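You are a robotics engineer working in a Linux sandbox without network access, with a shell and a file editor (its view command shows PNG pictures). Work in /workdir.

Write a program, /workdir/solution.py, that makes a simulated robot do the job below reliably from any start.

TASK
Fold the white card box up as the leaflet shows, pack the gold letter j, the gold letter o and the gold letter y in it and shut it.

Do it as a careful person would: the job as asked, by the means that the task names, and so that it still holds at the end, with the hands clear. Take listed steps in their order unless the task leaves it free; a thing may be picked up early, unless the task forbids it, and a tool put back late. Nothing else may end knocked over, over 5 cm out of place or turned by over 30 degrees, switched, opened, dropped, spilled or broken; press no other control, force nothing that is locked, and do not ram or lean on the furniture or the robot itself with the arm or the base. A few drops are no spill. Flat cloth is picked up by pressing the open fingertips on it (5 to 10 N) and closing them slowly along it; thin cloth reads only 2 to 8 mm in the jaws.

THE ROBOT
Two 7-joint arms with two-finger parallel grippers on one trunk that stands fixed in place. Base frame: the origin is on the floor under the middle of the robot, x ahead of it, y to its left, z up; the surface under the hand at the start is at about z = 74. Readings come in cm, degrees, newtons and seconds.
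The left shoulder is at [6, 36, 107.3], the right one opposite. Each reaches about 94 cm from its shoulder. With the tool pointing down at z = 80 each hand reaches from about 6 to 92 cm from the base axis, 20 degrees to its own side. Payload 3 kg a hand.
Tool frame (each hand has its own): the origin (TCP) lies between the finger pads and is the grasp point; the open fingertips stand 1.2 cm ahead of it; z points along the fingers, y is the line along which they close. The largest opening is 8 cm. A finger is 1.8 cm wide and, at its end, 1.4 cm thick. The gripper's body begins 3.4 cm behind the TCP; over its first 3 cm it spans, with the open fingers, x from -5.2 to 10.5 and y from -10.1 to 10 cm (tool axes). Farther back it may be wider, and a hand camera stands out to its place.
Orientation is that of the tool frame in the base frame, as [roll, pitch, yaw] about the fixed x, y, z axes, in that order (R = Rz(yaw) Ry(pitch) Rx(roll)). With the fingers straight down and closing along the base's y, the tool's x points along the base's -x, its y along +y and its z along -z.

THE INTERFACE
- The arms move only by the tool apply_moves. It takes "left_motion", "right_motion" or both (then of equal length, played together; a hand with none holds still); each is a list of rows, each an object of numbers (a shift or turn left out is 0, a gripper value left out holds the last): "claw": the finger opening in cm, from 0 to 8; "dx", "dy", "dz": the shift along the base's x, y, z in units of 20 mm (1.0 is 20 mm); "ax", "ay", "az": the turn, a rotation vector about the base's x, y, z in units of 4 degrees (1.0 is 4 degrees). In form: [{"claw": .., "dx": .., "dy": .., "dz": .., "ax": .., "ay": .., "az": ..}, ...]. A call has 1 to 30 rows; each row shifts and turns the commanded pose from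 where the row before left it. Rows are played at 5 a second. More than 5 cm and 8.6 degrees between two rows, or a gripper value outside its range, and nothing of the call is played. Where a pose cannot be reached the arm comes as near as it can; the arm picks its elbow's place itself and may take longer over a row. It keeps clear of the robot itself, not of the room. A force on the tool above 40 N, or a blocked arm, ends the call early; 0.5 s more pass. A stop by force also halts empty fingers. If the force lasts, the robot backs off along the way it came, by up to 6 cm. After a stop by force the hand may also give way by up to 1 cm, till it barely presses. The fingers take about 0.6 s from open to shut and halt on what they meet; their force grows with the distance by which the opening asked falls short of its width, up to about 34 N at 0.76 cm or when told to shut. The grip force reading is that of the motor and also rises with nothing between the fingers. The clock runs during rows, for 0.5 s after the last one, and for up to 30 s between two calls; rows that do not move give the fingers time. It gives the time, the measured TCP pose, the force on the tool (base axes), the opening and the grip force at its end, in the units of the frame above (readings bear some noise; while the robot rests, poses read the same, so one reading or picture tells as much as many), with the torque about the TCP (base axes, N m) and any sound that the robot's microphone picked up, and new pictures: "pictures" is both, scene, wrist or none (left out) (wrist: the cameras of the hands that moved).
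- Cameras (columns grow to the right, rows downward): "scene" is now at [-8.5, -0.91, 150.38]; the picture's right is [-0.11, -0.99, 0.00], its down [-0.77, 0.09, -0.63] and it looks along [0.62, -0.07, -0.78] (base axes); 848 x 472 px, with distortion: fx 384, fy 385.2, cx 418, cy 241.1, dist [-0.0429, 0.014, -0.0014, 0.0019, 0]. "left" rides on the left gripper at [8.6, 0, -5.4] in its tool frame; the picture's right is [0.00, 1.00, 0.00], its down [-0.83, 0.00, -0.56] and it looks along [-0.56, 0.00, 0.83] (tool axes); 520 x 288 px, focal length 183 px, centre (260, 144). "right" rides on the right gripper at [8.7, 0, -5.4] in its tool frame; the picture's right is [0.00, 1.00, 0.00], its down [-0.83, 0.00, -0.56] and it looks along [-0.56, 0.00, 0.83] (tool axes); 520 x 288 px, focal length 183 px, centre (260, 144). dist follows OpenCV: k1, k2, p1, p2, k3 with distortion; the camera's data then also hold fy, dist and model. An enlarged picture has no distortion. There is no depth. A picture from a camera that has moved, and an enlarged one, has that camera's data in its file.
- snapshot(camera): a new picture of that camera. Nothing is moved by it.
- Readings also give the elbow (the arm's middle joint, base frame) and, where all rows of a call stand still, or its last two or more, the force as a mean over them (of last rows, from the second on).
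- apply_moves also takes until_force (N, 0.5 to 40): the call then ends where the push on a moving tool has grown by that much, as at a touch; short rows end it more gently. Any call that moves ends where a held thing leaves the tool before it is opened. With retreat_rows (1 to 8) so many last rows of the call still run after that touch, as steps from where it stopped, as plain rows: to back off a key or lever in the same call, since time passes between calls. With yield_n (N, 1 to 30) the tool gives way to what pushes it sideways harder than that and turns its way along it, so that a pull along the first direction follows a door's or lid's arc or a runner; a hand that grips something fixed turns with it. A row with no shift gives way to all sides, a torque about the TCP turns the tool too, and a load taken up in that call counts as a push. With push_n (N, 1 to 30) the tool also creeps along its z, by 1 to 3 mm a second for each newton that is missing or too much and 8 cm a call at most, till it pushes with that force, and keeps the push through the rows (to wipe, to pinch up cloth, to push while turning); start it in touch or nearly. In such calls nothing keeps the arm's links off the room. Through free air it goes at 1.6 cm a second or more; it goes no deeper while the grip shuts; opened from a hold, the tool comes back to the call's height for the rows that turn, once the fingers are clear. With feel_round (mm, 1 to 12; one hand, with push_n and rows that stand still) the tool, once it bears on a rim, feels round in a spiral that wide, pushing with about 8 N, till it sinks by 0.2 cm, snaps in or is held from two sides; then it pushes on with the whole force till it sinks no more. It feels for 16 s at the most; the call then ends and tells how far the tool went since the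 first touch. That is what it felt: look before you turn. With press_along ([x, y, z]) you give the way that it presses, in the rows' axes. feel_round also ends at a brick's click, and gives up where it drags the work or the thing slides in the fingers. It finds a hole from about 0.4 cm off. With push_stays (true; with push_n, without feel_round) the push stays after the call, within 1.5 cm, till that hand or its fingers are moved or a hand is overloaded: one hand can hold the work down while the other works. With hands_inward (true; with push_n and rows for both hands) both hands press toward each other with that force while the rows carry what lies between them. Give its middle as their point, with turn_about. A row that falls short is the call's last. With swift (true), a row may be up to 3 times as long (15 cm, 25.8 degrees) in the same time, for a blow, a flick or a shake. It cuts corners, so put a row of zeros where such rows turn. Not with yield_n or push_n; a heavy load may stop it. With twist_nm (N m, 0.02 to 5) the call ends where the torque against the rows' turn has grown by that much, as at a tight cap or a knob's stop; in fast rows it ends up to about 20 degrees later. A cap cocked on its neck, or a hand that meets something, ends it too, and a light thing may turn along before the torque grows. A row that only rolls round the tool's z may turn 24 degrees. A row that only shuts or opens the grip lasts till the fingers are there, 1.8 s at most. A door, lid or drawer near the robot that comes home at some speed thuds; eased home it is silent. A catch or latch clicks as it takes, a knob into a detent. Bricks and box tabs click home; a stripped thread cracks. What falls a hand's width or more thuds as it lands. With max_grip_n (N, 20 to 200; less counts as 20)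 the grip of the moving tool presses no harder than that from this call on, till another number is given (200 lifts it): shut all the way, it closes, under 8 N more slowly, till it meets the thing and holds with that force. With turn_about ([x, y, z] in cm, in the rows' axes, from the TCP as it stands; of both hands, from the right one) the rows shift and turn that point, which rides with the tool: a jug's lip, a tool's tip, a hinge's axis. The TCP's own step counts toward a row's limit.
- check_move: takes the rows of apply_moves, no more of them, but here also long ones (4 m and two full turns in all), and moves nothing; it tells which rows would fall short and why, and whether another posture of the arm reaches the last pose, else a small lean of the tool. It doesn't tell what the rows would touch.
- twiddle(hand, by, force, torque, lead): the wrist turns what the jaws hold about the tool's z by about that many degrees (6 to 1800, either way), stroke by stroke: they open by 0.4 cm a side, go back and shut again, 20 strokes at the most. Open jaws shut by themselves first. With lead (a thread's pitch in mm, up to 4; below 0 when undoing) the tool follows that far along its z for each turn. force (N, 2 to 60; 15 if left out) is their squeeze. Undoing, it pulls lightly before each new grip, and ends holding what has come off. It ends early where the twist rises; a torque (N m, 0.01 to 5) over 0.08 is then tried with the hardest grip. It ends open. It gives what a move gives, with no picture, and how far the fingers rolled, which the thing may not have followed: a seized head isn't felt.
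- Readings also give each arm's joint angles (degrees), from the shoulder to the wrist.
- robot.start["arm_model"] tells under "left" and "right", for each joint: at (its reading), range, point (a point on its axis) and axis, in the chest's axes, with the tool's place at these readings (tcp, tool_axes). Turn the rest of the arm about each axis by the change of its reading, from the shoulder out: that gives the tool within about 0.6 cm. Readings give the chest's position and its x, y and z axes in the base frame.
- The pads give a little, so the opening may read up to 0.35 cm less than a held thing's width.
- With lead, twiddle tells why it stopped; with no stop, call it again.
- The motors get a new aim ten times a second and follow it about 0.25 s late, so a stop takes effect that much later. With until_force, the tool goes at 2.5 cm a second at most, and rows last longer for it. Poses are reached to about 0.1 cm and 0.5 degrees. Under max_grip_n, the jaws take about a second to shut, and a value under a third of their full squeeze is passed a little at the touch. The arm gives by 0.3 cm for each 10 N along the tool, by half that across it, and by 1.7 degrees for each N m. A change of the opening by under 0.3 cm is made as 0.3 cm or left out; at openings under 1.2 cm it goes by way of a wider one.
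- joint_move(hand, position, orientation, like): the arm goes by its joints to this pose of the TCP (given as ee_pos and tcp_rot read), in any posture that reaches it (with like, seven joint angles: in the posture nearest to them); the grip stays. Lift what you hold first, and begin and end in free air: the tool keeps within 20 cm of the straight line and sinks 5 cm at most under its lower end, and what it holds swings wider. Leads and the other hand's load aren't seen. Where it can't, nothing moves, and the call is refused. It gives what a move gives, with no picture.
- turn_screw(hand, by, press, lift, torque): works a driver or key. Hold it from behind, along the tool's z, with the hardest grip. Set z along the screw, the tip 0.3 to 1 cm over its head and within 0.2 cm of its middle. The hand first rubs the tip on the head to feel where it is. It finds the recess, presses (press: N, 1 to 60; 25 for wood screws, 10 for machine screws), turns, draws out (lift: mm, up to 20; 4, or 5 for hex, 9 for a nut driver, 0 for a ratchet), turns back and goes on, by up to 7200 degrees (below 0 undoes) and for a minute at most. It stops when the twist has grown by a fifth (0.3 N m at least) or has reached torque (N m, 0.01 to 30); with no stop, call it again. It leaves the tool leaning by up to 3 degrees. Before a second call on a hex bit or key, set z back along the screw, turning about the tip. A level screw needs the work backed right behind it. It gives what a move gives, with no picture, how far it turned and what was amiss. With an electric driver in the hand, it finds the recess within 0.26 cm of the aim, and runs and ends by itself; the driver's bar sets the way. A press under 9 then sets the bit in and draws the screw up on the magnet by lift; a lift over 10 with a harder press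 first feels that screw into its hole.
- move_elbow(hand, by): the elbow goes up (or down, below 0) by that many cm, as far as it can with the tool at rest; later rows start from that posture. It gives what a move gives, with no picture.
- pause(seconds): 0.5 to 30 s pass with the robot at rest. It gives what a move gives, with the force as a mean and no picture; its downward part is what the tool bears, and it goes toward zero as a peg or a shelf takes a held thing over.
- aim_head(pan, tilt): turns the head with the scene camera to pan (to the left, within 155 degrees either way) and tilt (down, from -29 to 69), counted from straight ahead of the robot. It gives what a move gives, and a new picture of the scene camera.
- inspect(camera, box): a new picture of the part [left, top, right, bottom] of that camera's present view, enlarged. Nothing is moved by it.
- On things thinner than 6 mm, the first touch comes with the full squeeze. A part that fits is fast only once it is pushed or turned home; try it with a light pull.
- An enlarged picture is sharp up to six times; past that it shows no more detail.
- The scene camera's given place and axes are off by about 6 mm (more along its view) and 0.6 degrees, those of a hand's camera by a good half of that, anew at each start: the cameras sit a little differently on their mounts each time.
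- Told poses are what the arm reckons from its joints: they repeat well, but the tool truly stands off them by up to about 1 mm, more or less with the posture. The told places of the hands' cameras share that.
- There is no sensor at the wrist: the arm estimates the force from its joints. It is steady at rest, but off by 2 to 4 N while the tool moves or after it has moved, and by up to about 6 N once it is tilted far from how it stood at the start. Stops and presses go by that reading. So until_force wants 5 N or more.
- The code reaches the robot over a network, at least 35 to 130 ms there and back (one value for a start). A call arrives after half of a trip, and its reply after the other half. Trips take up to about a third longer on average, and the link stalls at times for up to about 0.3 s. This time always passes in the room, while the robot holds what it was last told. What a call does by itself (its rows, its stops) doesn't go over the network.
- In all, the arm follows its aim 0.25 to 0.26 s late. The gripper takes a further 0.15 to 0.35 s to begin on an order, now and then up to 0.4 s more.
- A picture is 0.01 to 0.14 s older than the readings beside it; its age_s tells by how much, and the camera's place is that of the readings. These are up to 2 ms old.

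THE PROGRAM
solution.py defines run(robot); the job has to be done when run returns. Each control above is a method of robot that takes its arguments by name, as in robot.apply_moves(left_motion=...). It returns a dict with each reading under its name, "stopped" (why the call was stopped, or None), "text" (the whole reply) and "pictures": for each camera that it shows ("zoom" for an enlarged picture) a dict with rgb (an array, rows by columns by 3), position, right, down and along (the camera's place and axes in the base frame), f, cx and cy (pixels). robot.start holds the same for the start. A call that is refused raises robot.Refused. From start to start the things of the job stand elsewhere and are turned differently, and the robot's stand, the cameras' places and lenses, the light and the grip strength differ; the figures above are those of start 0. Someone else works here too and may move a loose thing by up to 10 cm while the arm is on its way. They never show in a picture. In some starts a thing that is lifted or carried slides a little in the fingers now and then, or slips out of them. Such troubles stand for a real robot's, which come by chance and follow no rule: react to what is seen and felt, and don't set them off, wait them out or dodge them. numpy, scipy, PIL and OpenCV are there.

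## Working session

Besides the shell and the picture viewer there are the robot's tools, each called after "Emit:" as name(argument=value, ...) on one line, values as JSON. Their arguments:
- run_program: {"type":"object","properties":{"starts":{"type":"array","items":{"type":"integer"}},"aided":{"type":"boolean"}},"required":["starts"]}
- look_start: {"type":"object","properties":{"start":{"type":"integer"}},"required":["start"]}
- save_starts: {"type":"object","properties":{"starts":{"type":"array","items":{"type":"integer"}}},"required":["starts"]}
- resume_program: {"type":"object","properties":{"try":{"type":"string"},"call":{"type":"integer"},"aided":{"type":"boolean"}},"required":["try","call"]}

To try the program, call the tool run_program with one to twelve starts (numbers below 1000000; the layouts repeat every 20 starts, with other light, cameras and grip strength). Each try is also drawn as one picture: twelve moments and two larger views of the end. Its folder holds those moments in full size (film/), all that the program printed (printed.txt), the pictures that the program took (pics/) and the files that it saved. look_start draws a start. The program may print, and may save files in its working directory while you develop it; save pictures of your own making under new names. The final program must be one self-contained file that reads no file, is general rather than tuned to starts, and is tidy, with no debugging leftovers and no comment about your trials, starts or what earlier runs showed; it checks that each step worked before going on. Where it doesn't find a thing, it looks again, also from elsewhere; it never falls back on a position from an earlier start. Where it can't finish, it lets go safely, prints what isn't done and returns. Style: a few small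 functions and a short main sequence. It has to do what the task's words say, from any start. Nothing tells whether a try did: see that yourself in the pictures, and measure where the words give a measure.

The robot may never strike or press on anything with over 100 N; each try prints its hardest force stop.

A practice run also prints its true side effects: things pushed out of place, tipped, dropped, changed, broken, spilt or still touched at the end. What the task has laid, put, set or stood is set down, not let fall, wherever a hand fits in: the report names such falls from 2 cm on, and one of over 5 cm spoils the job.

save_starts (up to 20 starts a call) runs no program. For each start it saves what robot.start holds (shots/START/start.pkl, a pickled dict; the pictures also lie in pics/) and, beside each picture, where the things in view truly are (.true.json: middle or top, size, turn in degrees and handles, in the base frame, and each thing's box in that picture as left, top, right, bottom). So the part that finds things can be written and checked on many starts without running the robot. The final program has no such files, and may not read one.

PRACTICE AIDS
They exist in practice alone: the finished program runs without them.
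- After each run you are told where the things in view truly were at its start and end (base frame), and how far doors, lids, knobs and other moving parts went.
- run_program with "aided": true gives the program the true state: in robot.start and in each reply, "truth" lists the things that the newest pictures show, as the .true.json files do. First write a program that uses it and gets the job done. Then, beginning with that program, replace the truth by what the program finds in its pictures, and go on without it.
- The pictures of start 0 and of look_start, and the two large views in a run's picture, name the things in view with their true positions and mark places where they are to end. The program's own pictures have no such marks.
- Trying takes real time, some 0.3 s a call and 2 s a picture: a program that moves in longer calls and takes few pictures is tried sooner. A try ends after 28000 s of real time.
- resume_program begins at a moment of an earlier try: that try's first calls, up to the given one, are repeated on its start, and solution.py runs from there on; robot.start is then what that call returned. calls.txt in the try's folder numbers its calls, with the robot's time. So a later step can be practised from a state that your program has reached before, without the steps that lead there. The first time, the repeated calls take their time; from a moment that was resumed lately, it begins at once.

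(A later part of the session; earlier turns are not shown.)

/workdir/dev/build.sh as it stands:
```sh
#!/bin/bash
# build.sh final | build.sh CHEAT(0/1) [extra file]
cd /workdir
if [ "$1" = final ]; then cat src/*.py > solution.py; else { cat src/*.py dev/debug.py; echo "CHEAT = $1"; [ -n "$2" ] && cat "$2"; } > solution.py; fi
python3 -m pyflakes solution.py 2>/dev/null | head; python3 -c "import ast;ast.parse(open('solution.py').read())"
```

```bash
cd /workdir; cat src/f_fold.py
```

```text
# ---------------------------------------------------------------- walls

def pin(hand, u, v, rotation):
    """Holds the blank down with the open fingertips."""
    pose = tips_at([u, v, 2 * HALF_CARD], rotation, 8, x=FINGER_HALF)
    hand.go(pose.up(7))
    hand.touch_down(pose, below=0.9)
    hand.press(25)


def peel(hand, hinge, out, length, rotation, start, end):
    """Lifts a panel by friction: a fingertip pushes lightly on its edge and follows its arc."""
    def at(offset):
        return shut_tips_at(hinge + offset, rotation, -out, -Z)

    beside = at((length + 0.7) * out)
    hand.go(beside.up(7))
    board = max(hand.touch_down(beside, above=2) + 0.06, -0.6)
    if board > 0.35:
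        raise Trouble('something is in the way beside the edge')
    edge = length * swing(out, Z, start)
    touching = at(edge @ out * out + board * Z)
    hand.go(beside.up(board))
    for force in (7, 5):
        hand.go(touching.moved(-0.8 * out), step=0.1, until_force=force)
        early = (hand.pose().at - touching.at) @ out
        if early < 0.22:
            break
    error = early * out + (board - edge[2]) * Z
    hand.go(*[at(error + (length - 0.2) * swing(out, Z, a)) for a in np.linspace(start, end, end // 6 + 1)],
            step=0.6, hold=1)
    hand.go(at((length + 1) * swing(out, Z, end)), at((length + 1) * (out + Z)), step=2)


def pull_closer(bench, distance):
    """Draws the blank toward the robot by its far edge, to make room in front of the leaflet."""
    hand = bench.right
    behind = tips_at([14.7, -3, 0], facing(0, -17), 8, x=FINGER_HALF)
    hand.go(behind.up(7))
    behind = behind.up(hand.touch_down(behind) + 0.04)
    end = behind.moved(-distance * X)
    hand.go(behind, end.moved(-0.7 * X), end, end.up(2), step=0.4)
    bench.slid(-distance * X)


def lift_side(bench, side):
    if side == FAR:
        pin(bench.left, -8, 5.5, facing(-90, 0, 20))
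    else:
        bench.right.go(Pose(np.array([-11, -8, 14]), facing(20, 12), 0))
        pin(bench.left, 3.5, 6, facing(-110, 0, 15))
    peel(bench.right, np.array([side * SIDE_U, 3, 0]), side * X, SIDE, facing(15, -6 * side), bench.angle(('side', side)), 60)


def stand_side(bench, side):
    """Folds a lifted side far past upright and holds it there, so that it springs back to upright."""
    def rotation(angle):
        return facing(10, side * (angle / 20 - 7), -8)

    def under(u, z, angle):
        return shut_tips_at(np.array([side * u, 2, z]), rotation(angle), -side * X, -Z)

    def behind(angle):
        return against(np.array([side * SIDE_U, 2, HALF_CARD]), side * X, Z, angle, 3.8, rotation(angle))

    hand = bench.right
    pin(bench.left, 0, 17, facing(-90, 0, 18))
    hand.go(under(14.6, 10, 0), under(14.6, 1.3, 0))
    hand.go(under(13.4, 1.4, 0), under(12.7, 2.4, 20), under(11.4, 3.6, 40), under(10.1, 4.2, 60),
            *map(behind, (95, 110, 125, 135)), behind(147).up(-0.4), step=0.7, hold=3)
    bench.wait(6)
    hand.go(behind(120), behind(95).up(0.5), under(10.5, 7.5, 50), step=1.5)


def across(hand, lean_u=0):
    """Fingers closing along u, with the wrist leaning away from the other hand."""
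    return facing(-90, lean_u, 22) if hand.end == FRONT else facing(90, lean_u, -12)


def hold_side(hand, side):
    """Pinches a side wall near this hand's end of the box and presses it on the board."""
    pose = Pose(np.array([side * SIDE_U, hand.end * 4.5, 4.2]), across(hand), 4)
    outside = pose.moved(0.8 * side * X)
    hand.go(outside.up(6), outside)
    hand.pinch(pose, 'the side wall')
    hand.press(18)


def release_side(hand, side):
    pose = hand.pose().opened(4)
    hand.go(pose, pose.moved(0.8 * side * X), hold=1)
    hand.rise(10)


def fold_ear(bench, side, end):
    folder, holder = bench.hands[::end]

    def behind(angle):
        return against(np.array([side * SIDE_U, end * EAR_V, 3.7]), end * Y, -side * X, angle, 3.9,
                       across(folder, -8 * side))

    hold_side(holder, side)
    folder.go(behind(-18).up(5), behind(-18))
    folder.go(*map(behind, np.linspace(-5, 150, 10)), step=1, hold=4)
    bench.wait(4)
    folder.go(*map(behind, (110, 80, 60)), behind(60).up(5), step=2)
    release_side(holder, side)


def lift_inner_wall(bench):
    """Peels the inner wall up, at a place where no letter lies in the fingers' way."""
    from_gold = clearance(gold_map(bench, overlook(bench, *OVER_BOARD[0])))
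    u = max((1.5, -1.5, 4.8, -4.8),
            key=lambda u: min(from_gold(np.array([(u + du, v) for du in (-1, 1) for v in (20, 21.5, 23)])), 1.5))
    side, length = int(np.sign(u)), 6.14 if abs(u) > TAB_U else 5.79
    hold_side(bench.right, side)
    peel(bench.left, np.array([u, WALL_V + WALL, 0]), Y, length, facing(-15, 0, -4), bench.angle('front', 'rim', 'inner'), 84)
    release_side(bench.right, side)


def raise_front_wall(bench):
    """Pushes the inner wall upright, pinches it and carries the front wall up by it."""
    def at(v, z):
        return Pose(np.array([0, v, z]), facing(), 4)

    def carried(angle):
        return at(WALL_V, 4.3).moved(WALL * swing(Y, Z, angle)).opened(0)

    hand = bench.left
    hold_side(bench.right, FAR)
    hand.go(at(17.6, 9))
    hand.go(at(17.6, 3.4), at(16.6, 3.4), at(14.8, 5), at(12.4, 5), at(12.4, 4.3), carried(0).opened(1.5), step=1)
    hand.pinch(carried(0), 'the inner wall')
    hand.go(*map(carried, np.linspace(10, 88, 8)), step=0.7, hold=12)
    hand.go(*map(carried, (75, 60, 52)), carried(52).opened(3), step=1, hold=1)
    hand.rise(14)
    release_side(bench.right, FAR)


def lock_front_wall(bench):
    """Rolls the inner wall over with the open fingers, squeezes it, and works it down till its tabs click home.

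    Each stroke presses the palm on the wall's top and rolls the shut hand inward, which draws the inner wall down.
    """
    def at(v, z, lean, gap):
        return tips_at([-4.2, v, z], facing(0, 0, lean), gap, y=gap / 2)

    hand, clicks = bench.left, bench.clicks
    hold_side(bench.right, FAR)
    hand.go(at(22.5, 12, 28, 4.8), at(22.5, 4.6, 28, 4.8))
    hand.go(at(19, 4.6, 28, 4.8), at(14, 3.7, 38, 4.8), at(11, 3.4, 40, 4.8), at(8.45, 3.6, 40, 4.8), step=1, hold=3)
    hand.go(at(8.45, 3.2, 30, 4.5), at(8.45, 3, 20, 4.2), at(8.45, 2.8, 10, 3.8), at(8.45, 2.4, 5, 3.2), step=1, hold=3)
    hand.go(at(8.45, 1.3, 4, 3.2), at(8.4, 1.3, 4, 2.2), step=1, hold=3)
    hand.go(at(8.35, 1.3, 4, 1.6).opened(0), step=1, hold=3)
    for height in (1.4, 0.7, 0.65, 0.6, 0.55):
        hand.go(at(8.35, 1.3, 4, 1).opened(1.3), at(8.35, height, 4, 1).opened(1.3), step=0.2, hold=3)
        hand.go(at(8.35, height, 4, 1).opened(0), hold=6)
        hand.go(at(8.35, height, -3, 1).opened(0), at(8.45, height + 0.1, -10, 1.1).opened(0), step=0.2, hold=2)
        if bench.clicks > clicks:
            break
    hand.go(at(8.4, 1.5, -5, 1).opened(2.5), at(8.3, 3, 0, 0.9).opened(2.5), hold=1)
    hand.rise(10)
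    release_side(bench.right, FAR)


# ---------------------------------------------------------------- lid

def hold_front(hand):
    pose = Pose(np.array([-4.2, 7.85, 4.2]), facing(-180, -12), 3)
    hand.go(pose.up(6), pose)
    hand.pinch(pose, 'the front wall', least=0.5)
    return pose.opened(0)


def release_front(hand):
    hand.go(hand.pose().opened(3), hold=2)
    hand.rise(10)


def move_box(bench, yaw, shift=np.zeros(3)):
    """Takes the box by its front wall, turns it to a yaw and slides it over the board."""
    change = yaw - bench.shape['yaw']
    if abs(change) > 2 or np.linalg.norm(shift) > 1:
        held = hold_front(bench.left)
        bench.left.go(*[held.turned(turn(Z, share * change)).moved(share * shift) for share in np.linspace(0, 1, 6)],
                      step=0.5, hold=1)
        bench.slid(shift, change)
        release_front(bench.left)
        bench.look()


def toward_shoulder(bench, point, reach):
    """The level shift that brings a point within this reach of the left shoulder."""
    origin, rotation = bench.frame()
    way = (rotation.inv().apply(LEFT_SHOULDER - origin) - point) * [1, 1, 0]
    return way * max(1 - reach / np.linalg.norm(way), 0)


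def press_front(hand):
    """Presses on the front wall's top from outside, leaving room for the lid."""
    pose = tips_at([0, 7.8, 5.7], facing(-90, 0, 48), 8, x=FINGER_HALF)
    hand.go(pose.up(4))
    hand.touch_down(pose, above=0.8, below=1)
    hand.press(15)


def lid_axes(bench):
    """The middle of the lid's hinge, the direction along the lid, and that of its inner face."""
    hinge = BACK_HINGE + WALL * swing(-Y, Z, bench.angle('back'))
    slope = bench.angle('back', 'lid')
    return hinge, swing(-Y, Z, slope), swing(Z, Y, slope)


def on_flap(hinge, slope, claw=0):
    """Fingers on both faces of the flap, when it rises at this slope from its hinge."""
    return Pose(hinge + 5 * X + 2.9 * swing(-Y, Z, slope), facing(0, 0, slope - 90), claw)


def carrying_lid(angle, slope):
    """The flap's pinch with the back wall and the lid raised in line to an angle."""
    return on_flap(BACK_HINGE + (WALL + LID - min(angle / 120, 0.25)) * swing(-Y, Z, angle), slope)


def pinch_flap(hand, hinge, slope):
    pose = on_flap(hinge, slope, 7)
    hand.go(pose.back(6).up(6), pose.back(6))
    hand.go(pose, step=1.5)
    hand.pinch(pose, 'the flap')


def release_flap(hand, pose):
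    hand.go(pose, pose.opened(7), step=2, hold=1)
    hand.go(pose.opened(7).back(7))


def take_flap(bench):
    """Pinches the flap; where it lies too low for that, the left hand tilts the box to offer it."""
    hinge, along, _ = lid_axes(bench)
    hinge, slope = hinge + LID * along, bench.angle('back', 'lid', 'flap')
    held = hold_front(bench.left)
    if slope < 20:
        pivot, tilt = 8.3 * Y, turn(X, -12)
        hinge = pivot + tilt.apply(hinge - pivot)
        bench.left.go(held.turned(turn(X, -6), pivot), held.turned(tilt, pivot), step=0.7)
        pinch_flap(bench.right, hinge, 32)
        bench.move({bench.left: [held], bench.right: [carrying_lid(20, 36)]}, step=0.4)
    else:
        pinch_flap(bench.right, hinge, max(slope + 5, 32))
    bench.left.press(18)


def raise_lid(bench):
    def carried(angle):
        return carrying_lid(angle, min(angle + 12, 90))

    take_flap(bench)
    bench.right.go(*map(carried, np.linspace(30, 98, 13)), step=2, hold=12)
    bench.right.go(*map(carried, np.linspace(98, 58, 6)), step=2)
    release_flap(bench.right, carried(58))
    release_front(bench.left)


def yaw_for_wing(bench, side):
    """The yaw nearest to the box's own at which the right arm can get round a wing of the lid."""
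    limit = ((59.5 if side == FAR else 55) - bench.shape['x']) / 0.62
    return side * min(side * bench.shape['yaw'], side * limit)


def fold_wing(bench, side):
    """Takes a wing of the raised lid between the fingers and turns it about its hinge."""
    hinge, along, inward = lid_axes(bench)

    def on_wing(angle, claw=0):
        out = swing(side * X, inward, angle)
        x, z = swing(-out, along, 26), -swing(along, out, 26)
        return Pose(hinge + side * LID_U * X + 11.5 * along + 2.8 * out,
                    Rotation.from_matrix(np.c_[x, np.cross(z, x), z]), claw)

    hand = bench.right
    hold_front(bench.left)
    bench.left.press(18)
    around = on_wing(35, 8).moved(-1.3 * swing(inward, -side * X, 35))
    hand.go(on_wing(80, 8).moved(7 * along).up(3), around.moved(7 * along))
    hand.go(around, on_wing(35, 5), step=1.5)
    hand.pinch(on_wing(35), 'the wing')
    hand.go(*map(on_wing, np.linspace(45, 103, 7)), step=1, hold=8)
    hand.go(on_wing(90), on_wing(75), on_wing(70, 4), step=2, hold=1)
    hand.go(on_wing(80, 4).moved(7 * along).up(3), step=2)
    release_front(bench.left)


def fold_flap(bench):
    take_flap(bench)
    bench.right.go(*[carrying_lid(*pair) for pair in ((28, 52), (15, 70), (12, 90), (12, 110), (12, 127))],
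                   step=1, hold=15)
    release_flap(bench.right, carrying_lid(12, 85))
    release_front(bench.left)


def crease_wing(bench, side):
    """One finger holds the lid on the board while the other sweeps the wing down onto it."""
    def at(inset, slope, gap, lean):
        spot = BACK_HINGE + side * (LID_U - inset) * X + 16 * swing(-Y, Z, slope) + HALF_CARD * Z
        return tips_at(spot, facing(90, -side * lean, slope / 3), gap, y=side * (gap / 2 + FINGER_THICK))

    hand = bench.right
    hold_front(bench.left)
    bench.left.press(18)
    slopes = np.linspace(bench.angle('back', 'lid') + 8, 0, 5)
    hand.go(at(5, slopes[0], 8, 6).up(8), *[at(5, slope, 8, 6).up(0.8) for slope in slopes], step=2)
    depth = hand.touch_down(at(6.2, 0, 8, 6)) - 0.55
    for stage in (((7, 12), (6, 17), (5, 20)), ((4, 20), (3, 20), (2.4, 20))):
        hand.go(*[at(6.2, 0, *pair).up(depth) for pair in stage], step=0.25, hold=2)
    bench.wait(5)
    hand.go(at(6.2, 0, 2.4, 20).up(0.6), at(6.2, 0, 5, 20).up(0.6), at(5, 0, 8, 10).up(0.6), step=1, hold=1)
    hand.rise(12)
    release_front(bench.left)


def raise_folded_lid(bench):
    def carried(angle):
        return carrying_lid(angle, min(angle + 64, 140))

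    hinge, along, _ = lid_axes(bench)
    press_front(bench.left)
    pinch_flap(bench.right, hinge + LID * along, bench.angle('back', 'lid', 'flap') + 4)
    bench.right.go(*map(carried, np.linspace(bench.angle('back', 'lid') + 8, 92, 12)), step=2, hold=20)
    bench.right.go(carried(75), carried(65), step=2)
    release_flap(bench.right, carried(55))


def behind_lid(opening):
    """Open fingertips on the lid's back, near its hinge, when it stands open by this angle."""
    spot = LID_HINGE + 3.5 * swing(Y, Z, opening) + HALF_CARD * swing(Z, -Y, opening)
    return tips_at(spot, facing(90, 0, -45), 8, x=-FINGER_HALF if opening > 45 else FINGER_HALF)


def swing_lid_over(hand):
    """Reaches under the raised lid, pushes it upright and then tips it over the box."""
    def at(point):
        return tips_at(point, facing(90, 0, -45), 8, x=-FINGER_HALF)

    hand.go(at([0, -38, 20]), at([0, -36, 10]), at([0, -26, 7]))
    hand.go(*[at(-WALL_V * Y + 17.6 * swing(-Y, Z, angle)) for angle in np.linspace(26, 90, 9)], step=1.5)
    hand.go(at([0, -8.3, 7.3]), step=1, hold=10)
    hand.go(*map(behind_lid, (90, 75, 60, 50, 42, 33)), step=0.4, hold=2)


def shut_lid(bench):
    """The right hand lowers the lid while the left one steers the flap in; then it is pressed home."""
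    left, right = bench.hands

    def on_flap_face(opening, angle, radius=3.6):
        along = swing(Y, Z, opening)
        return against(LID_HINGE + LID * along, along, swing(-Z, Y, opening), angle, radius, across(left)).opened(8)

    def above(v, z, lean=22):
        return tips_at([0, v, z], facing(-90, 0, lean), 8, x=FINGER_HALF)

    press_front(left)
    swing_lid_over(right)
    left.go(above(8.3, 6.3, 48), above(13, 7, 48), above(13, 14, 30))
    right.go(behind_lid(24), step=0.3)
    left.go(*[on_flap_face(24, angle) for angle in (40, 60, 75, 90, 100, 108)], step=0.8, hold=1)
    bench.move({left: [on_flap_face(18, 108), on_flap_face(13, 104, 2.5)],
                right: [behind_lid(18), behind_lid(13)]}, step=0.4, hold=1)
    left.go(above(10, 7), above(10, 11), above(5.5, 11))
    left.go(above(5.5, 5.2), step=0.3, until_force=15)
    right.rise(13)
```

```bash
cd /workdir; cat src/g_pack.py src/h_main.py
```

```text
# ---------------------------------------------------------------- letters

class Letter(NamedTuple):
    """Centre lines of the strokes; grasps as (x, y, closing direction, width); (u, v, yaw) in the box."""
    strokes: list
    grasps: list
    slot: tuple


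STROKE, LETTER_HEIGHT = 1.43, 1.6
SQUEEZED = 0.72  # the share of its width that a foam letter keeps in a light grip
PICKING_HEIGHT, LAYING_HEIGHT = 0.7, 1.25  # of the fingertips; lower in the box, the hand would meet the walls
LETTERS = {
    'j': Letter([[(1.52, 2.63), (1.52, -1.1), (1.28, -1.85), (0.73, -2.45), (0, -2.63), (-0.72, -2.45),
                  (-1.22, -1.95), (-1.53, -1.17)]],
                [(1.52, 0.9, 0, STROKE), (0.5, 0.04, 70, 7.0)], (-2.0, 3.5, -90)),
    'o': Letter([[(1.71 * np.cos(a), 2.63 * np.sin(a)) for a in np.linspace(0, 2 * np.pi, 25)]],
                [(0, 0, 0, 4.85), (0, 0, 90, 6.7)], (-1.4, -3.7, 90)),
    'y': Letter([[(0, -2.63), (0, 0)], [(-1.72, 2.6), (0, 0), (1.72, 2.6)]],
                [(0, -1.7, 0, STROKE), (0.86, 0, 72, 6.95), (-0.86, 0, 108, 6.95)], (4.5, -0.3, 0)),
}
PLAN_CELL = 0.13
PLAN_U, PLAN_V = np.arange(-30, 36, PLAN_CELL), np.arange(-12, 50, PLAN_CELL)
OVER_BOARD = [(2, 25, 26, -10), (-10, 30, 26, -10), (8, 18, 26, -20)]
OVER_BOX = [(0, 0, 20, 0)]
HAND_OUTLINE = np.array([(x, y, 0) for x in (-2.5, 2.5) for y in (-10.2, -5, 5, 10.2)]
                        + [(-5.2, -3, 0), (-5.2, 3, 0), (10.8, -1.4, 0), (10.8, 1.4, 0)])


def gold_map(bench, view):
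    """Where, in plan, the picture is gold both at a letter's foot and at its top."""
    gold = True
    for height in (0, LETTER_HEIGHT):
        _, green, blue = view.plan(bench.shape, PLAN_U, PLAN_V, height) / bench.white[:, None, None]
        gold = gold & (blue < 0.57 * green)
    return gold


def white_map(bench, view):
    """Where, in plan, white things stand: the box, the leaflet and the like."""
    red, green, _ = view.plan(bench.shape, PLAN_U, PLAN_V, 0) / bench.white[:, None, None]
    tint = cv2.blur(np.nan_to_num(np.log(red / green), nan=1.0), (5, 5))
    return cv2.morphologyEx(np.uint8((tint > -0.05) & (tint < 0.11)), cv2.MORPH_OPEN, np.ones((13, 13))) > 0


def clearance(occupied):
    """A function that gives the least distance of points from the occupied cells; below 0 within them."""
    outside, inside = (cv2.distanceTransform(np.uint8(mask), cv2.DIST_L2, 3) for mask in (~occupied, occupied))
    distance = (np.minimum(outside, 100) - inside) * PLAN_CELL
    return lambda points: map_coordinates(distance, ((points[:, :2] - [PLAN_U[0], PLAN_V[0]]) / PLAN_CELL).T,
                                          order=1, mode='nearest').min()


def find_letter(bench, view, name):
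    """The (u, v, yaw) at which the letter's shape covers gold and little gold lies round it, or None."""
    gold = gold_map(bench, view)
    radius = int(3.9 / PLAN_CELL)
    disc = cv2.getStructuringElement(cv2.MORPH_ELLIPSE, (2 * radius + 1,) * 2)
    rows, columns = np.nonzero(cv2.erode(np.uint8(gold), np.ones((5, 5))))
    if not len(rows):
        return None
    area = np.pad(np.float32(gold), 2 * radius)[rows.min():rows.max() + 4 * radius, columns.min():columns.max() + 4 * radius]
    results = []
    for yaw in range(0, 360, 3):
        shape = np.zeros_like(disc)
        for stroke in LETTERS[name].strokes:
            line = np.array(stroke) @ turn(Z, yaw).as_matrix()[1::-1, :2].T / PLAN_CELL + radius
            cv2.polylines(shape, [np.int32(16 * line)], False, 1, round(STROKE / PLAN_CELL), shift=4)
        pattern = (2.0 * shape - disc) / shape.sum()
        _, score, _, (column, row) = cv2.minMaxLoc(cv2.matchTemplate(area, np.float32(pattern), cv2.TM_CCORR))
        results.append((score, PLAN_U[0] + (rows.min() + row - radius) * PLAN_CELL,
                        PLAN_V[0] + (columns.min() + column - radius) * PLAN_CELL, yaw))
    score, *spot = max(results)
    return spot if score > 0.64 else None


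def grasp_pose(spot, grasp, flip, height):
    """The hand on a letter that lies at spot, with its fingertips at this height and a little open."""
    u, v, yaw = spot
    x, y, direction, width = grasp
    return tips_at(np.array([u, v, height]) + turn(Z, yaw).apply([x, y, 0]),
                   facing(yaw + direction + 90 + flip), min(width + 1.6, 8))


def hand_yaw(pose):
    """The left hand's yaw, counted within the range through which its wrist can roll."""
    x, y, _ = pose.facing.apply(-X)
    return (np.degrees(np.arctan2(y, x)) + 305) % 360 - 305


def choose_grasp(name, spot, gold, white):
    """The (grasp, flip) that leaves the most room round the fingers and the hand; narrow ones first."""
    from_gold, from_white = clearance(gold), clearance(white)

    def merit(choice):
        pose = grasp_pose(spot, *choice, 0)
        fingers = [(x, s * (pose.claw / 2 + y), 0) for x in (-FINGER_HALF, FINGER_HALF)
                   for y in (0, FINGER_THICK) for s in (-1, 1)]
        return (min(from_white(pose.at + pose.facing.apply(HAND_OUTLINE)), 3)
                + 10 * min(from_gold(pose.at + pose.facing.apply(fingers)), 0.3)
                - 0.2 * choice[0][3] - 0.2 * max(abs(hand_yaw(pose) + 120) - 120, 0) - 0.002 * abs(hand_yaw(pose) + 90))

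    return max(((grasp, flip) for grasp in LETTERS[name].grasps for flip in (0, 180)), key=merit)


def halfway(point, start, end):
    """An upright pose at a point, through which the left wrist rolls the right way from start to end."""
    return Pose(np.array(point, float), facing((hand_yaw(start) + hand_yaw(end)) / 2))


def leaning(bench, pose):
    """The pose, with the wrist leaning toward the left shoulder where the arm cannot reach it upright."""
    return pose.turned(turn(np.cross(Z, toward_shoulder(bench, pose.at, 78.3)), 3.3), pose.at)


def picture_from(bench, *way):
    """The left hand's view at the end of a way."""
    bench.left.go(*way, hold=2, pictures='wrist')
    return bench.views()[0]


def overlook(bench, u, v, height, lean):
    pose = Pose(np.array([u, v, height]), facing(-90, 0, lean), 8)
    return picture_from(bench, halfway([u / 2, v, 20], bench.left.pose(), pose), pose)


def seek_letter(bench, name, lookouts):
    """Looks down from one place after another; returns the letter's spot and the view that shows it."""
    for lookout in lookouts:
        view = overlook(bench, *lookout)
        spot = find_letter(bench, view, name)
        if spot:
            return spot, view
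    raise Trouble(f'the letter {name} is nowhere to be seen')


def holds_letter(hand):
    return hand.reading('grasp_force') > 2


def pick_letter(bench, name, spot, view):
    """Grips a letter lightly after a second look from close by; returns the hand's pose and the letter's spot."""
    hand = bench.left
    grasp, flip = choose_grasp(name, spot, gold_map(bench, view), white_map(bench, view))
    hover = grasp_pose(spot, grasp, flip, 9).opened(8)
    view = picture_from(bench, halfway([0, 20, 18], hand.pose(), hover),
                        hover._replace(at=np.array([min(hover.at[0], 3), hover.at[1], 14])), leaning(bench, hover))
    seen = find_letter(bench, view, name)
    if not seen or np.hypot(seen[0] - spot[0], seen[1] - spot[1]) > 1.5:
        raise Trouble('it is not where it was')
    upright = min((grasp_pose(seen, grasp, flip, PICKING_HEIGHT) for flip in (0, 180)),
                  key=lambda pose: abs(hand_yaw(pose) - hand_yaw(hover)))
    pose = leaning(bench, upright)
    hand.go(pose.up(1.8), hold=1)
    hand.go(pose, step=0.5, until_force=8)
    if hand.pose().at[2] > pose.at[2] + 0.4:
        raise Trouble('the hand met something on its way down')
    hand.go(pose.opened(max(SQUEEZED * grasp[3] - 0.15, 1.05)), hold=4, max_grip_n=20)
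    if not holds_letter(hand):
        raise Trouble('the fingers missed it')
    return upright.opened(None), seen


def carry_letter(bench, name, held, spot):
    """Carries a letter low over the board, lifts it over the front wall and brings it to its place."""
    hand = bench.left
    u, v, yaw = LETTERS[name].slot
    moved = held.moved([u - spot[0], v - spot[1], LAYING_HEIGHT - PICKING_HEIGHT])
    options = [moved.turned(turn(Z, yaw + flip - spot[2]), np.array([u, v, 0])) for flip in (0, 180)]
    place = options[0] if -215 < hand_yaw(options[0]) < 10 else options[1]
    low = held.up(2.3)
    gate = low._replace(at=np.array([0, 16, low.at[2]]))
    hand.go(leaning(bench, low), low.moved(min(3 - low.at[0], 0) * X), gate, gate.up(4.5),
            halfway([0, 11, gate.at[2] + 4.5], held, place), place.up(6.3), step=2, hold=1)
    if not holds_letter(hand):
        raise Trouble('it slipped out of the fingers')
    hand.go(place.up(2))


def set_down(hand):
    """Lowers a letter that the fingers hold until it lies, then opens them a little and rises."""
    pose = hand.pose()
    if holds_letter(hand):
        hand.go(pose.up(LAYING_HEIGHT + FINGER_END - pose.at[2]), step=0.5, until_force=8)
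    hand.go(hand.pose().opened(min(hand.reading('finger_gap') / SQUEEZED + 0.8, 8)), hold=3)
    hand.rise(11)


def pack(bench, name):
    """Puts a letter in the box, and tries again until the camera sees it lie there."""
    spot, view = seek_letter(bench, name, OVER_BOARD)
    for _ in range(2 * TRIES):
        try:
            carry_letter(bench, name, *pick_letter(bench, name, spot, view))
        except Trouble as trouble:
            print(f'While packing the letter {name}: {trouble}')
        set_down(bench.left)
        spot, view = seek_letter(bench, name, OVER_BOX + OVER_BOARD)
        if abs(spot[0]) < SIDE_U and abs(spot[1]) < WALL_V:
            return
    raise Trouble(f'could not pack the letter {name}')


# ---------------------------------------------------------------- the job

OPEN_LID = {'back': 34, 'lid': 5}


def fold(bench, action, angles, slack, *args, also=()):
    """Repeats an action until the cameras see its hinges at these angles, short by slack at most."""
    what = action.__name__.replace('_', ' ')
    for _ in range(TRIES):
        try:
            action(bench, *args)
        except Trouble as trouble:
            print(f'While trying to {what}: {trouble}')
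            bench.let_go()
        bench.look(*also, angles)
        if bench.angle(*angles) >= sum(angles.values()) - slack:
            return
    raise Trouble(f'could not {what}')


def fold_walls(bench):
    pull_closer(bench, np.clip(bench.shape['x'] - 49, 1.5, 5))
    bench.look()
    for side in (FAR, NEAR):
        fold(bench, lift_side, {('side', side): 28}, 9, side)
    for side in (NEAR, FAR):
        fold(bench, stand_side, {('side', side): 85}, 7, side)
    for side in (NEAR, FAR):
        for end in (FRONT, BACK):
            fold(bench, fold_ear, {('ear', side, end): 88}, 9, side, end)
    fold(bench, lift_inner_wall, {'front': 0, 'rim': 28, 'inner': 5}, 12)
    fold(bench, raise_front_wall, {'front': 45, 'rim': 32, 'inner': 3}, 30)
    fold(bench, lock_front_wall, {'front': 90, 'rim': 80, 'inner': 100}, 40)


def fold_lid(bench):
    move_box(bench, yaw_for_wing(bench, FAR))
    yaw = bench.shape['yaw']
    fold(bench, raise_lid, OPEN_LID, 14)
    for side in (FAR, NEAR):
        move_box(bench, yaw_for_wing(bench, side))
        fold(bench, fold_wing, {('wing', side): 54}, 15, side, also=[OPEN_LID])
    bench.get_ready()
    bench.park()
    move_box(bench, min(yaw, bench.shape['yaw']), toward_shoulder(bench, np.zeros(3), 75))
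    fold(bench, fold_flap, {'flap': 63}, 18, also=[OPEN_LID])
    for side in (FAR, NEAR):
        fold(bench, crease_wing, {('wing', side): 87}, 8, side, also=[OPEN_LID])
    fold(bench, raise_folded_lid, OPEN_LID, 14)


def run(robot):
    bench = Bench(robot)
    try:
        bench.survey()
        fold_walls(bench)
        fold_lid(bench)
        for name in LETTERS:
            pack(bench, name)
        bench.look(OPEN_LID)
        fold(bench, shut_lid, {'back': 88, 'lid': 94}, 7)
    except (Trouble, robot.Refused) as trouble:
        print(f'Not finished: {trouble}')
        bench.let_go()
```

```bash
cd /workdir; cat dev/debug.py dev/res.py; ls; ls runs 2>/dev/null | tail; cat dev/fake2.py
```

```text
# ================= dev only
import pickle, time, os, sys, inspect as _inspect
NAMES = {'front wall': 'front', 'wall top': 'rim', 'inner wall': 'inner', 'back wall': 'back', 'lid': 'lid', 'lid flap': 'flap'}
for _w, _s in (('left', 1), ('right', -1)):
    NAMES.update({f'{_w} side': ('side', _s), f'{_w} lid wing': ('wing', _s), f'{_w} front ear': ('ear', _s, 1), f'{_w} back ear': ('ear', _s, -1)})
TRUE, THINGS, LOG = {}, {}, dict(n=0, calls=0, fmax={}, notes=[])
def short(k): return k if isinstance(k, str) else k[0][0] + ('F' if k[1] > 0 else 'N') + ('' if len(k) < 3 else 'f' if k[2] > 0 else 'b')
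def note_truth(reply):
    for t in reply.get('truth') or []:
        THINGS[t['name']] = t
        if t['name'] == 'white card box': TRUE.update(x=t['centre'][0], y=t['centre'][1], z=75.2, yaw=t['yaw'] % 360 - 180)
        elif t['name'][15:] in NAMES and t['name'].startswith('white card box'): TRUE[NAMES[t['name'][15:]]] = t['now']
class Spy:
    def __init__(s, robot): s.robot = robot; s.start = robot.start; s.Refused = robot.Refused; note_truth(s.start)
    def __getattr__(s, k):
        f = getattr(s.robot, k)
        def call(**kw):
            r = f(**kw); LOG['calls'] += 1; note_truth(r)
            fr = [x for x in _inspect.stack(0) if x.function not in ('call', 'move', 'go', '_move', 'touch_down', 'press', 'pinch', 'rise', 'wait')]
            tag = f'{fr[0].function}:{fr[0].lineno}'
            if k == 'apply_moves':
                for h in ('left', 'right'):
                    F = np.linalg.norm(r[h + '_contact_force'])
                    if h + '_motion' in kw and 'push_n' not in kw and F > LOG['fmax'].get(h, (12,))[0]: LOG['fmax'][h] = (round(F), tag)
                for l in r['text'].split('\n'):
                    if 'out of reach' in l: LOG['notes'].append(tag + ' ' + l[:5] + ' ' + l[l.find('can:') + 4:][:110])
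                    if l.startswith('heard'): LOG['notes'].append(tag + ' ' + l)
                if r['stopped'] and 'as was asked' not in r['stopped']: LOG['notes'].append(tag + ' ' + r['stopped'][:62])
                with open('trace.txt', 'a') as o:
                    print(LOG['calls'], tag, *[f"{h[0]} {np.round(r[h+'_ee_pos'],2)} F{np.round(r[h+'_contact_force']).astype(int)} g{r[h+'_finger_gap']}/{r[h+'_grasp_force']} q{np.round(r[h+'_joint angles']).astype(int)}" for h in ('left', 'right') if h + '_motion' in kw], file=o)
            return r
        return call
_init, _look, _survey, _fit = Arms.__init__, Bench.look, Bench.survey, fit
def _i(s, robot): _init(s, Spy(robot))
Arms.__init__ = _i
def report(s, tag, prior, folds, views):
    LOG['n'] += 1; hinges = [k for f in folds for k in f]
    pickle.dump(dict(tag=tag, prior=prior, hinges=hinges, folds=folds, views=[(v.camera, v.picture) for v in views], true=dict(TRUE), shape=dict(s.shape), white=s.white), open('look%02d.pkl' % LOG['n'], 'wb'))
    line = f"{LOG['calls']} t{s.reply['clock']:.0f} {tag} a{s.agreed:.0f}"
    if TRUE:
        d = turn(Z, -prior['yaw']).apply([TRUE['x'] - prior['x'], TRUE['y'] - prior['y'], 0])
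        line += ' ' + ' '.join(f'{short(k)}={TRUE.get(k, 0):.0f}' for k in hinges) + f" mv {d[0]:.1f},{d[1]:.1f},{TRUE['yaw'] - prior['yaw']:.0f} err " + ' '.join('%.2f' % (s.shape[k] - TRUE[k]) for k in ('x', 'y')) + ' %.1f' % (s.shape['yaw'] - TRUE['yaw'])
        if not CHEAT: line += ' ' + ' '.join(f'{short(k)}:{s.shape.get(k, 0):.0f}/{TRUE[k]:.0f}' for k in PANELS if k in TRUE and abs(s.shape.get(k, 0) - TRUE[k]) > 5)
    else: line += ' ' + ' '.join(f'{short(k)}~{s.shape.get(k, 0):.0f}' for k in hinges) + ' @%.1f,%.1f,%.1f' % tuple(s.shape[k] for k in ('x', 'y', 'yaw'))
    print(line, *[f'{h[0]}F{f}@{t}' for h, (f, t) in LOG['fmax'].items()], *LOG['notes'], flush=True); LOG['fmax'].clear(); LOG['notes'].clear()
    if CHEAT and TRUE:
        s.shape.update({k: v for k, v in TRUE.items() if k in PANELS})
        if max(abs(s.shape[k] - TRUE[k]) for k in 'xy') > .15 or abs(s.shape['yaw'] - TRUE['yaw']) > .9: s.shape.update({k: TRUE[k] for k in ('x', 'y', 'yaw')})
def _l(s, *hinges):
    prior = dict(s.shape); tag = ([x.frame.f_locals['action'].__name__ for x in _inspect.stack(0) if 'action' in x.frame.f_locals] + ['look'])[0]
    r = _look(s, *hinges); report(s, tag, prior, hinges, s.views()); return r
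Bench.look = _l
def _f(views, shape, *a, **k):
    if len(views) > 3: LOG['cal'] = (views, dict(shape))
    return _fit(views, shape, *a, **k)
fit = _f
def _s(s):
    r = _survey(s); report(s, 'survey z%.2f' % s.shape['z'], LOG['cal'][1], [], LOG['cal'][0]); return r
Bench.survey = _s

_spot = find_letter
def find_letter(bench, view, name):
    spot = _spot(bench, view, name); LOG['n'] += 1
    pickle.dump(dict(name=name, view=(view.camera, view.picture), shape=dict(bench.shape), white=bench.white, things=dict(THINGS)), open('letter%02d.pkl' % LOG['n'], 'wb'))
    t = THINGS.get('gold letter ' + name); o, R = bench.frame()
    tr = '' if not t else 'true %.1f,%.1f,%.1f,%.0f t%d' % (*R.inv().apply(np.array(t['centre']) - o), (t['yaw'] - bench.shape['yaw']) % 360, t['tilt'])
    print(LOG['calls'], name, spot and '%.1f,%.1f,%d' % tuple(spot), tr, 'yaw%.0f' % hand_yaw(bench.left.pose()), *[f'{h[0]}F{f}@{t}' for h, (f, t) in LOG['fmax'].items()], *LOG['notes'], flush=True); LOG['fmax'].clear(); LOG['notes'].clear()
    return spot

_carry = carry_letter
def carry_letter(bench, *a):
    LOG['notes'].append('grip %s/%s' % (bench.left.reading('finger_gap'), bench.left.reading('grasp_force'))); return _carry(bench, *a)

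_search = Bench.search
def _se(s, reach):
    _search(s, reach); LOG['n'] += 1; v, = s.views()
    pickle.dump(dict(view=(v.camera, v.picture), shape=dict(s.shape), true=dict(TRUE)), open('search%02d.pkl' % LOG['n'], 'wb'))
    LOG['notes'].append('search' + (' %.1f,%.1f,%.0f' % tuple(s.shape[k] - TRUE[k] for k in ('x', 'y', 'yaw')) if TRUE else ''))
Bench.search = _se

def print(*a, file=None, **k):
    text = ' '.join(map(str, a))
    if file: file.write(text + '\n'); return
    with open('log.txt', 'a') as o: o.write(text + '\n')
    if text.startswith('Not fin'): sys.stdout.write(text[:90] + '\n')
# res.py RUNFOLDER CALL [CHEAT] < body : builds solution.py that resumes with the bench state of that call
import sys,glob,pickle,re,subprocess,textwrap,numpy as np
sys.path.insert(0,'/workdir/dev')
d='/workdir/runs/'+sys.argv[1]; call=int(sys.argv[2]); cheat=sys.argv[3] if len(sys.argv)>3 else '0'
lines=[l for l in open(d+'/log.txt') if re.match(r'\d+ t\d+ ',l)]
looks=sorted(glob.glob(d+'/look*.pkl'))
i=max(k for k,l in enumerate(lines) if int(l.split()[0])<=call)
P=pickle.load(open(looks[i],'rb')); agreed=float(re.search(r' a(-?\d+)',lines[i])[1])
if 'white' in P: white=P['white']
else:
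    import vis
    S=pickle.load(open(looks[0],'rb')); v=[vis.View(*v) for v in S['views'] if v[0]=='left'][0]
    white=np.median(v.plan(S['shape'],np.arange(-6,7),np.arange(-6,7),0),axis=(1,2))
body=sys.stdin.read()
open('/tmp/extra.py','w').write(f'''
def show(bench, tag, *keys):
    bench.reply = {{**bench.reply}}
    r = bench.robot.snapshot(camera='scene')
    h = bench.left
    print(LOG['calls'], tag, *[f'{{short(k)}}={{TRUE.get(k, 0):.0f}}' for k in keys], 'L', np.round(h.pose().at, 2), np.round(h.reading('contact_force')).astype(int), 'g', h.reading('finger_gap'), h.reading('grasp_force'), *LOG['notes']); LOG['notes'].clear()
def run(robot):
    bench = Bench(robot); LOG['calls'] = {call}
    bench.shape = { {k:round(float(v),3) for k,v in P['shape'].items()} !r}
    bench.white = np.array({list(map(float,white))}); bench.agreed = {agreed}
    try:
{textwrap.indent(body,' '*8)}
    except (Trouble, robot.Refused) as trouble:
        print(f'Not finished: {{trouble}}')
''')
subprocess.run(['/workdir/dev/build.sh',cheat,'/tmp/extra.py']); print(lines[i][:80])
dev
pics
runs
shots
solution.py
src
start0
070_start9
071_start9
072_start23
072_start24
072_start30
072_start32
072_start35
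072_start38
073_start20
074_start30
# kinematic dry run of the final program: fake2.py [starts]
import sys,glob,io,contextlib,traceback
sys.path.insert(0,'/workdir/dev')
import fake, numpy as np, types
from multiprocessing import Pool
m=types.ModuleType('m'); exec(compile(''.join(open(f).read() for f in sorted(glob.glob('/workdir/src/*.py'))),'solution','exec'),m.__dict__)
def one(i):
    f=fake.Fake(i); b=f.T['white card box']
    def survey(s):
        for h in (s.right,s.left): h.get_ready()
        s.shape=dict(x=b['centre'][0],y=b['centre'][1],z=75.2,yaw=b['yaw']%360-180); s.park(0,-4); s.park(170,4); s.park()
    def look(s,*folds):
        s.park()
        for a in folds: s.shape.update(a)
        if 'flap' in s.shape and folds and ('back' not in folds[-1]): s.shape.update(back=0,lid=2)
    m.Bench.survey=survey; m.Bench.look=look; m.Bench.views=lambda s:[]; m.pack=lambda *a:None; m.picture_from=lambda b,*w:b.left.go(*w); m.gold_map=lambda *a:np.zeros((9,9),bool); m.clearance=lambda g:lambda p:-abs(p[:,0].mean()-(1.5,-1.5,4.8,-4.8)[i%4])
    m.Hand.pinch=lambda s,p,w,**k:s.go(p.opened(0),step=.3)
    def td(s,p,above=.5,below=1.6): s.go(p); return 0
    m.Hand.touch_down=td
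    go=m.Hand.go
    m.run(f)
    out=[]
    for k,th in(('arms',1.5),('leaf',1.0),('reach',1),('joint',4)):
        L={}
        for kk,v,t in f.log:
            if kk==k: L[t]=min(v,L.get(t,99))
        L=sorted((v,t) for t,v in L.items()); out.append(k+' '+' '.join(f'{v:.1f}@{t}' for j,(v,t) in enumerate(L[:5]) if j==0 or v<th))
    return f"{i} ({b['centre'][0]:.0f},{b['centre'][1]:.0f}) "+' | '.join(out)
if __name__=='__main__':
    with Pool(2) as p:
        for r in p.imap(one,list(map(int,sys.argv[1:] or (0,10,3,16,13,12,15,4)))): print(r,flush=True)
```

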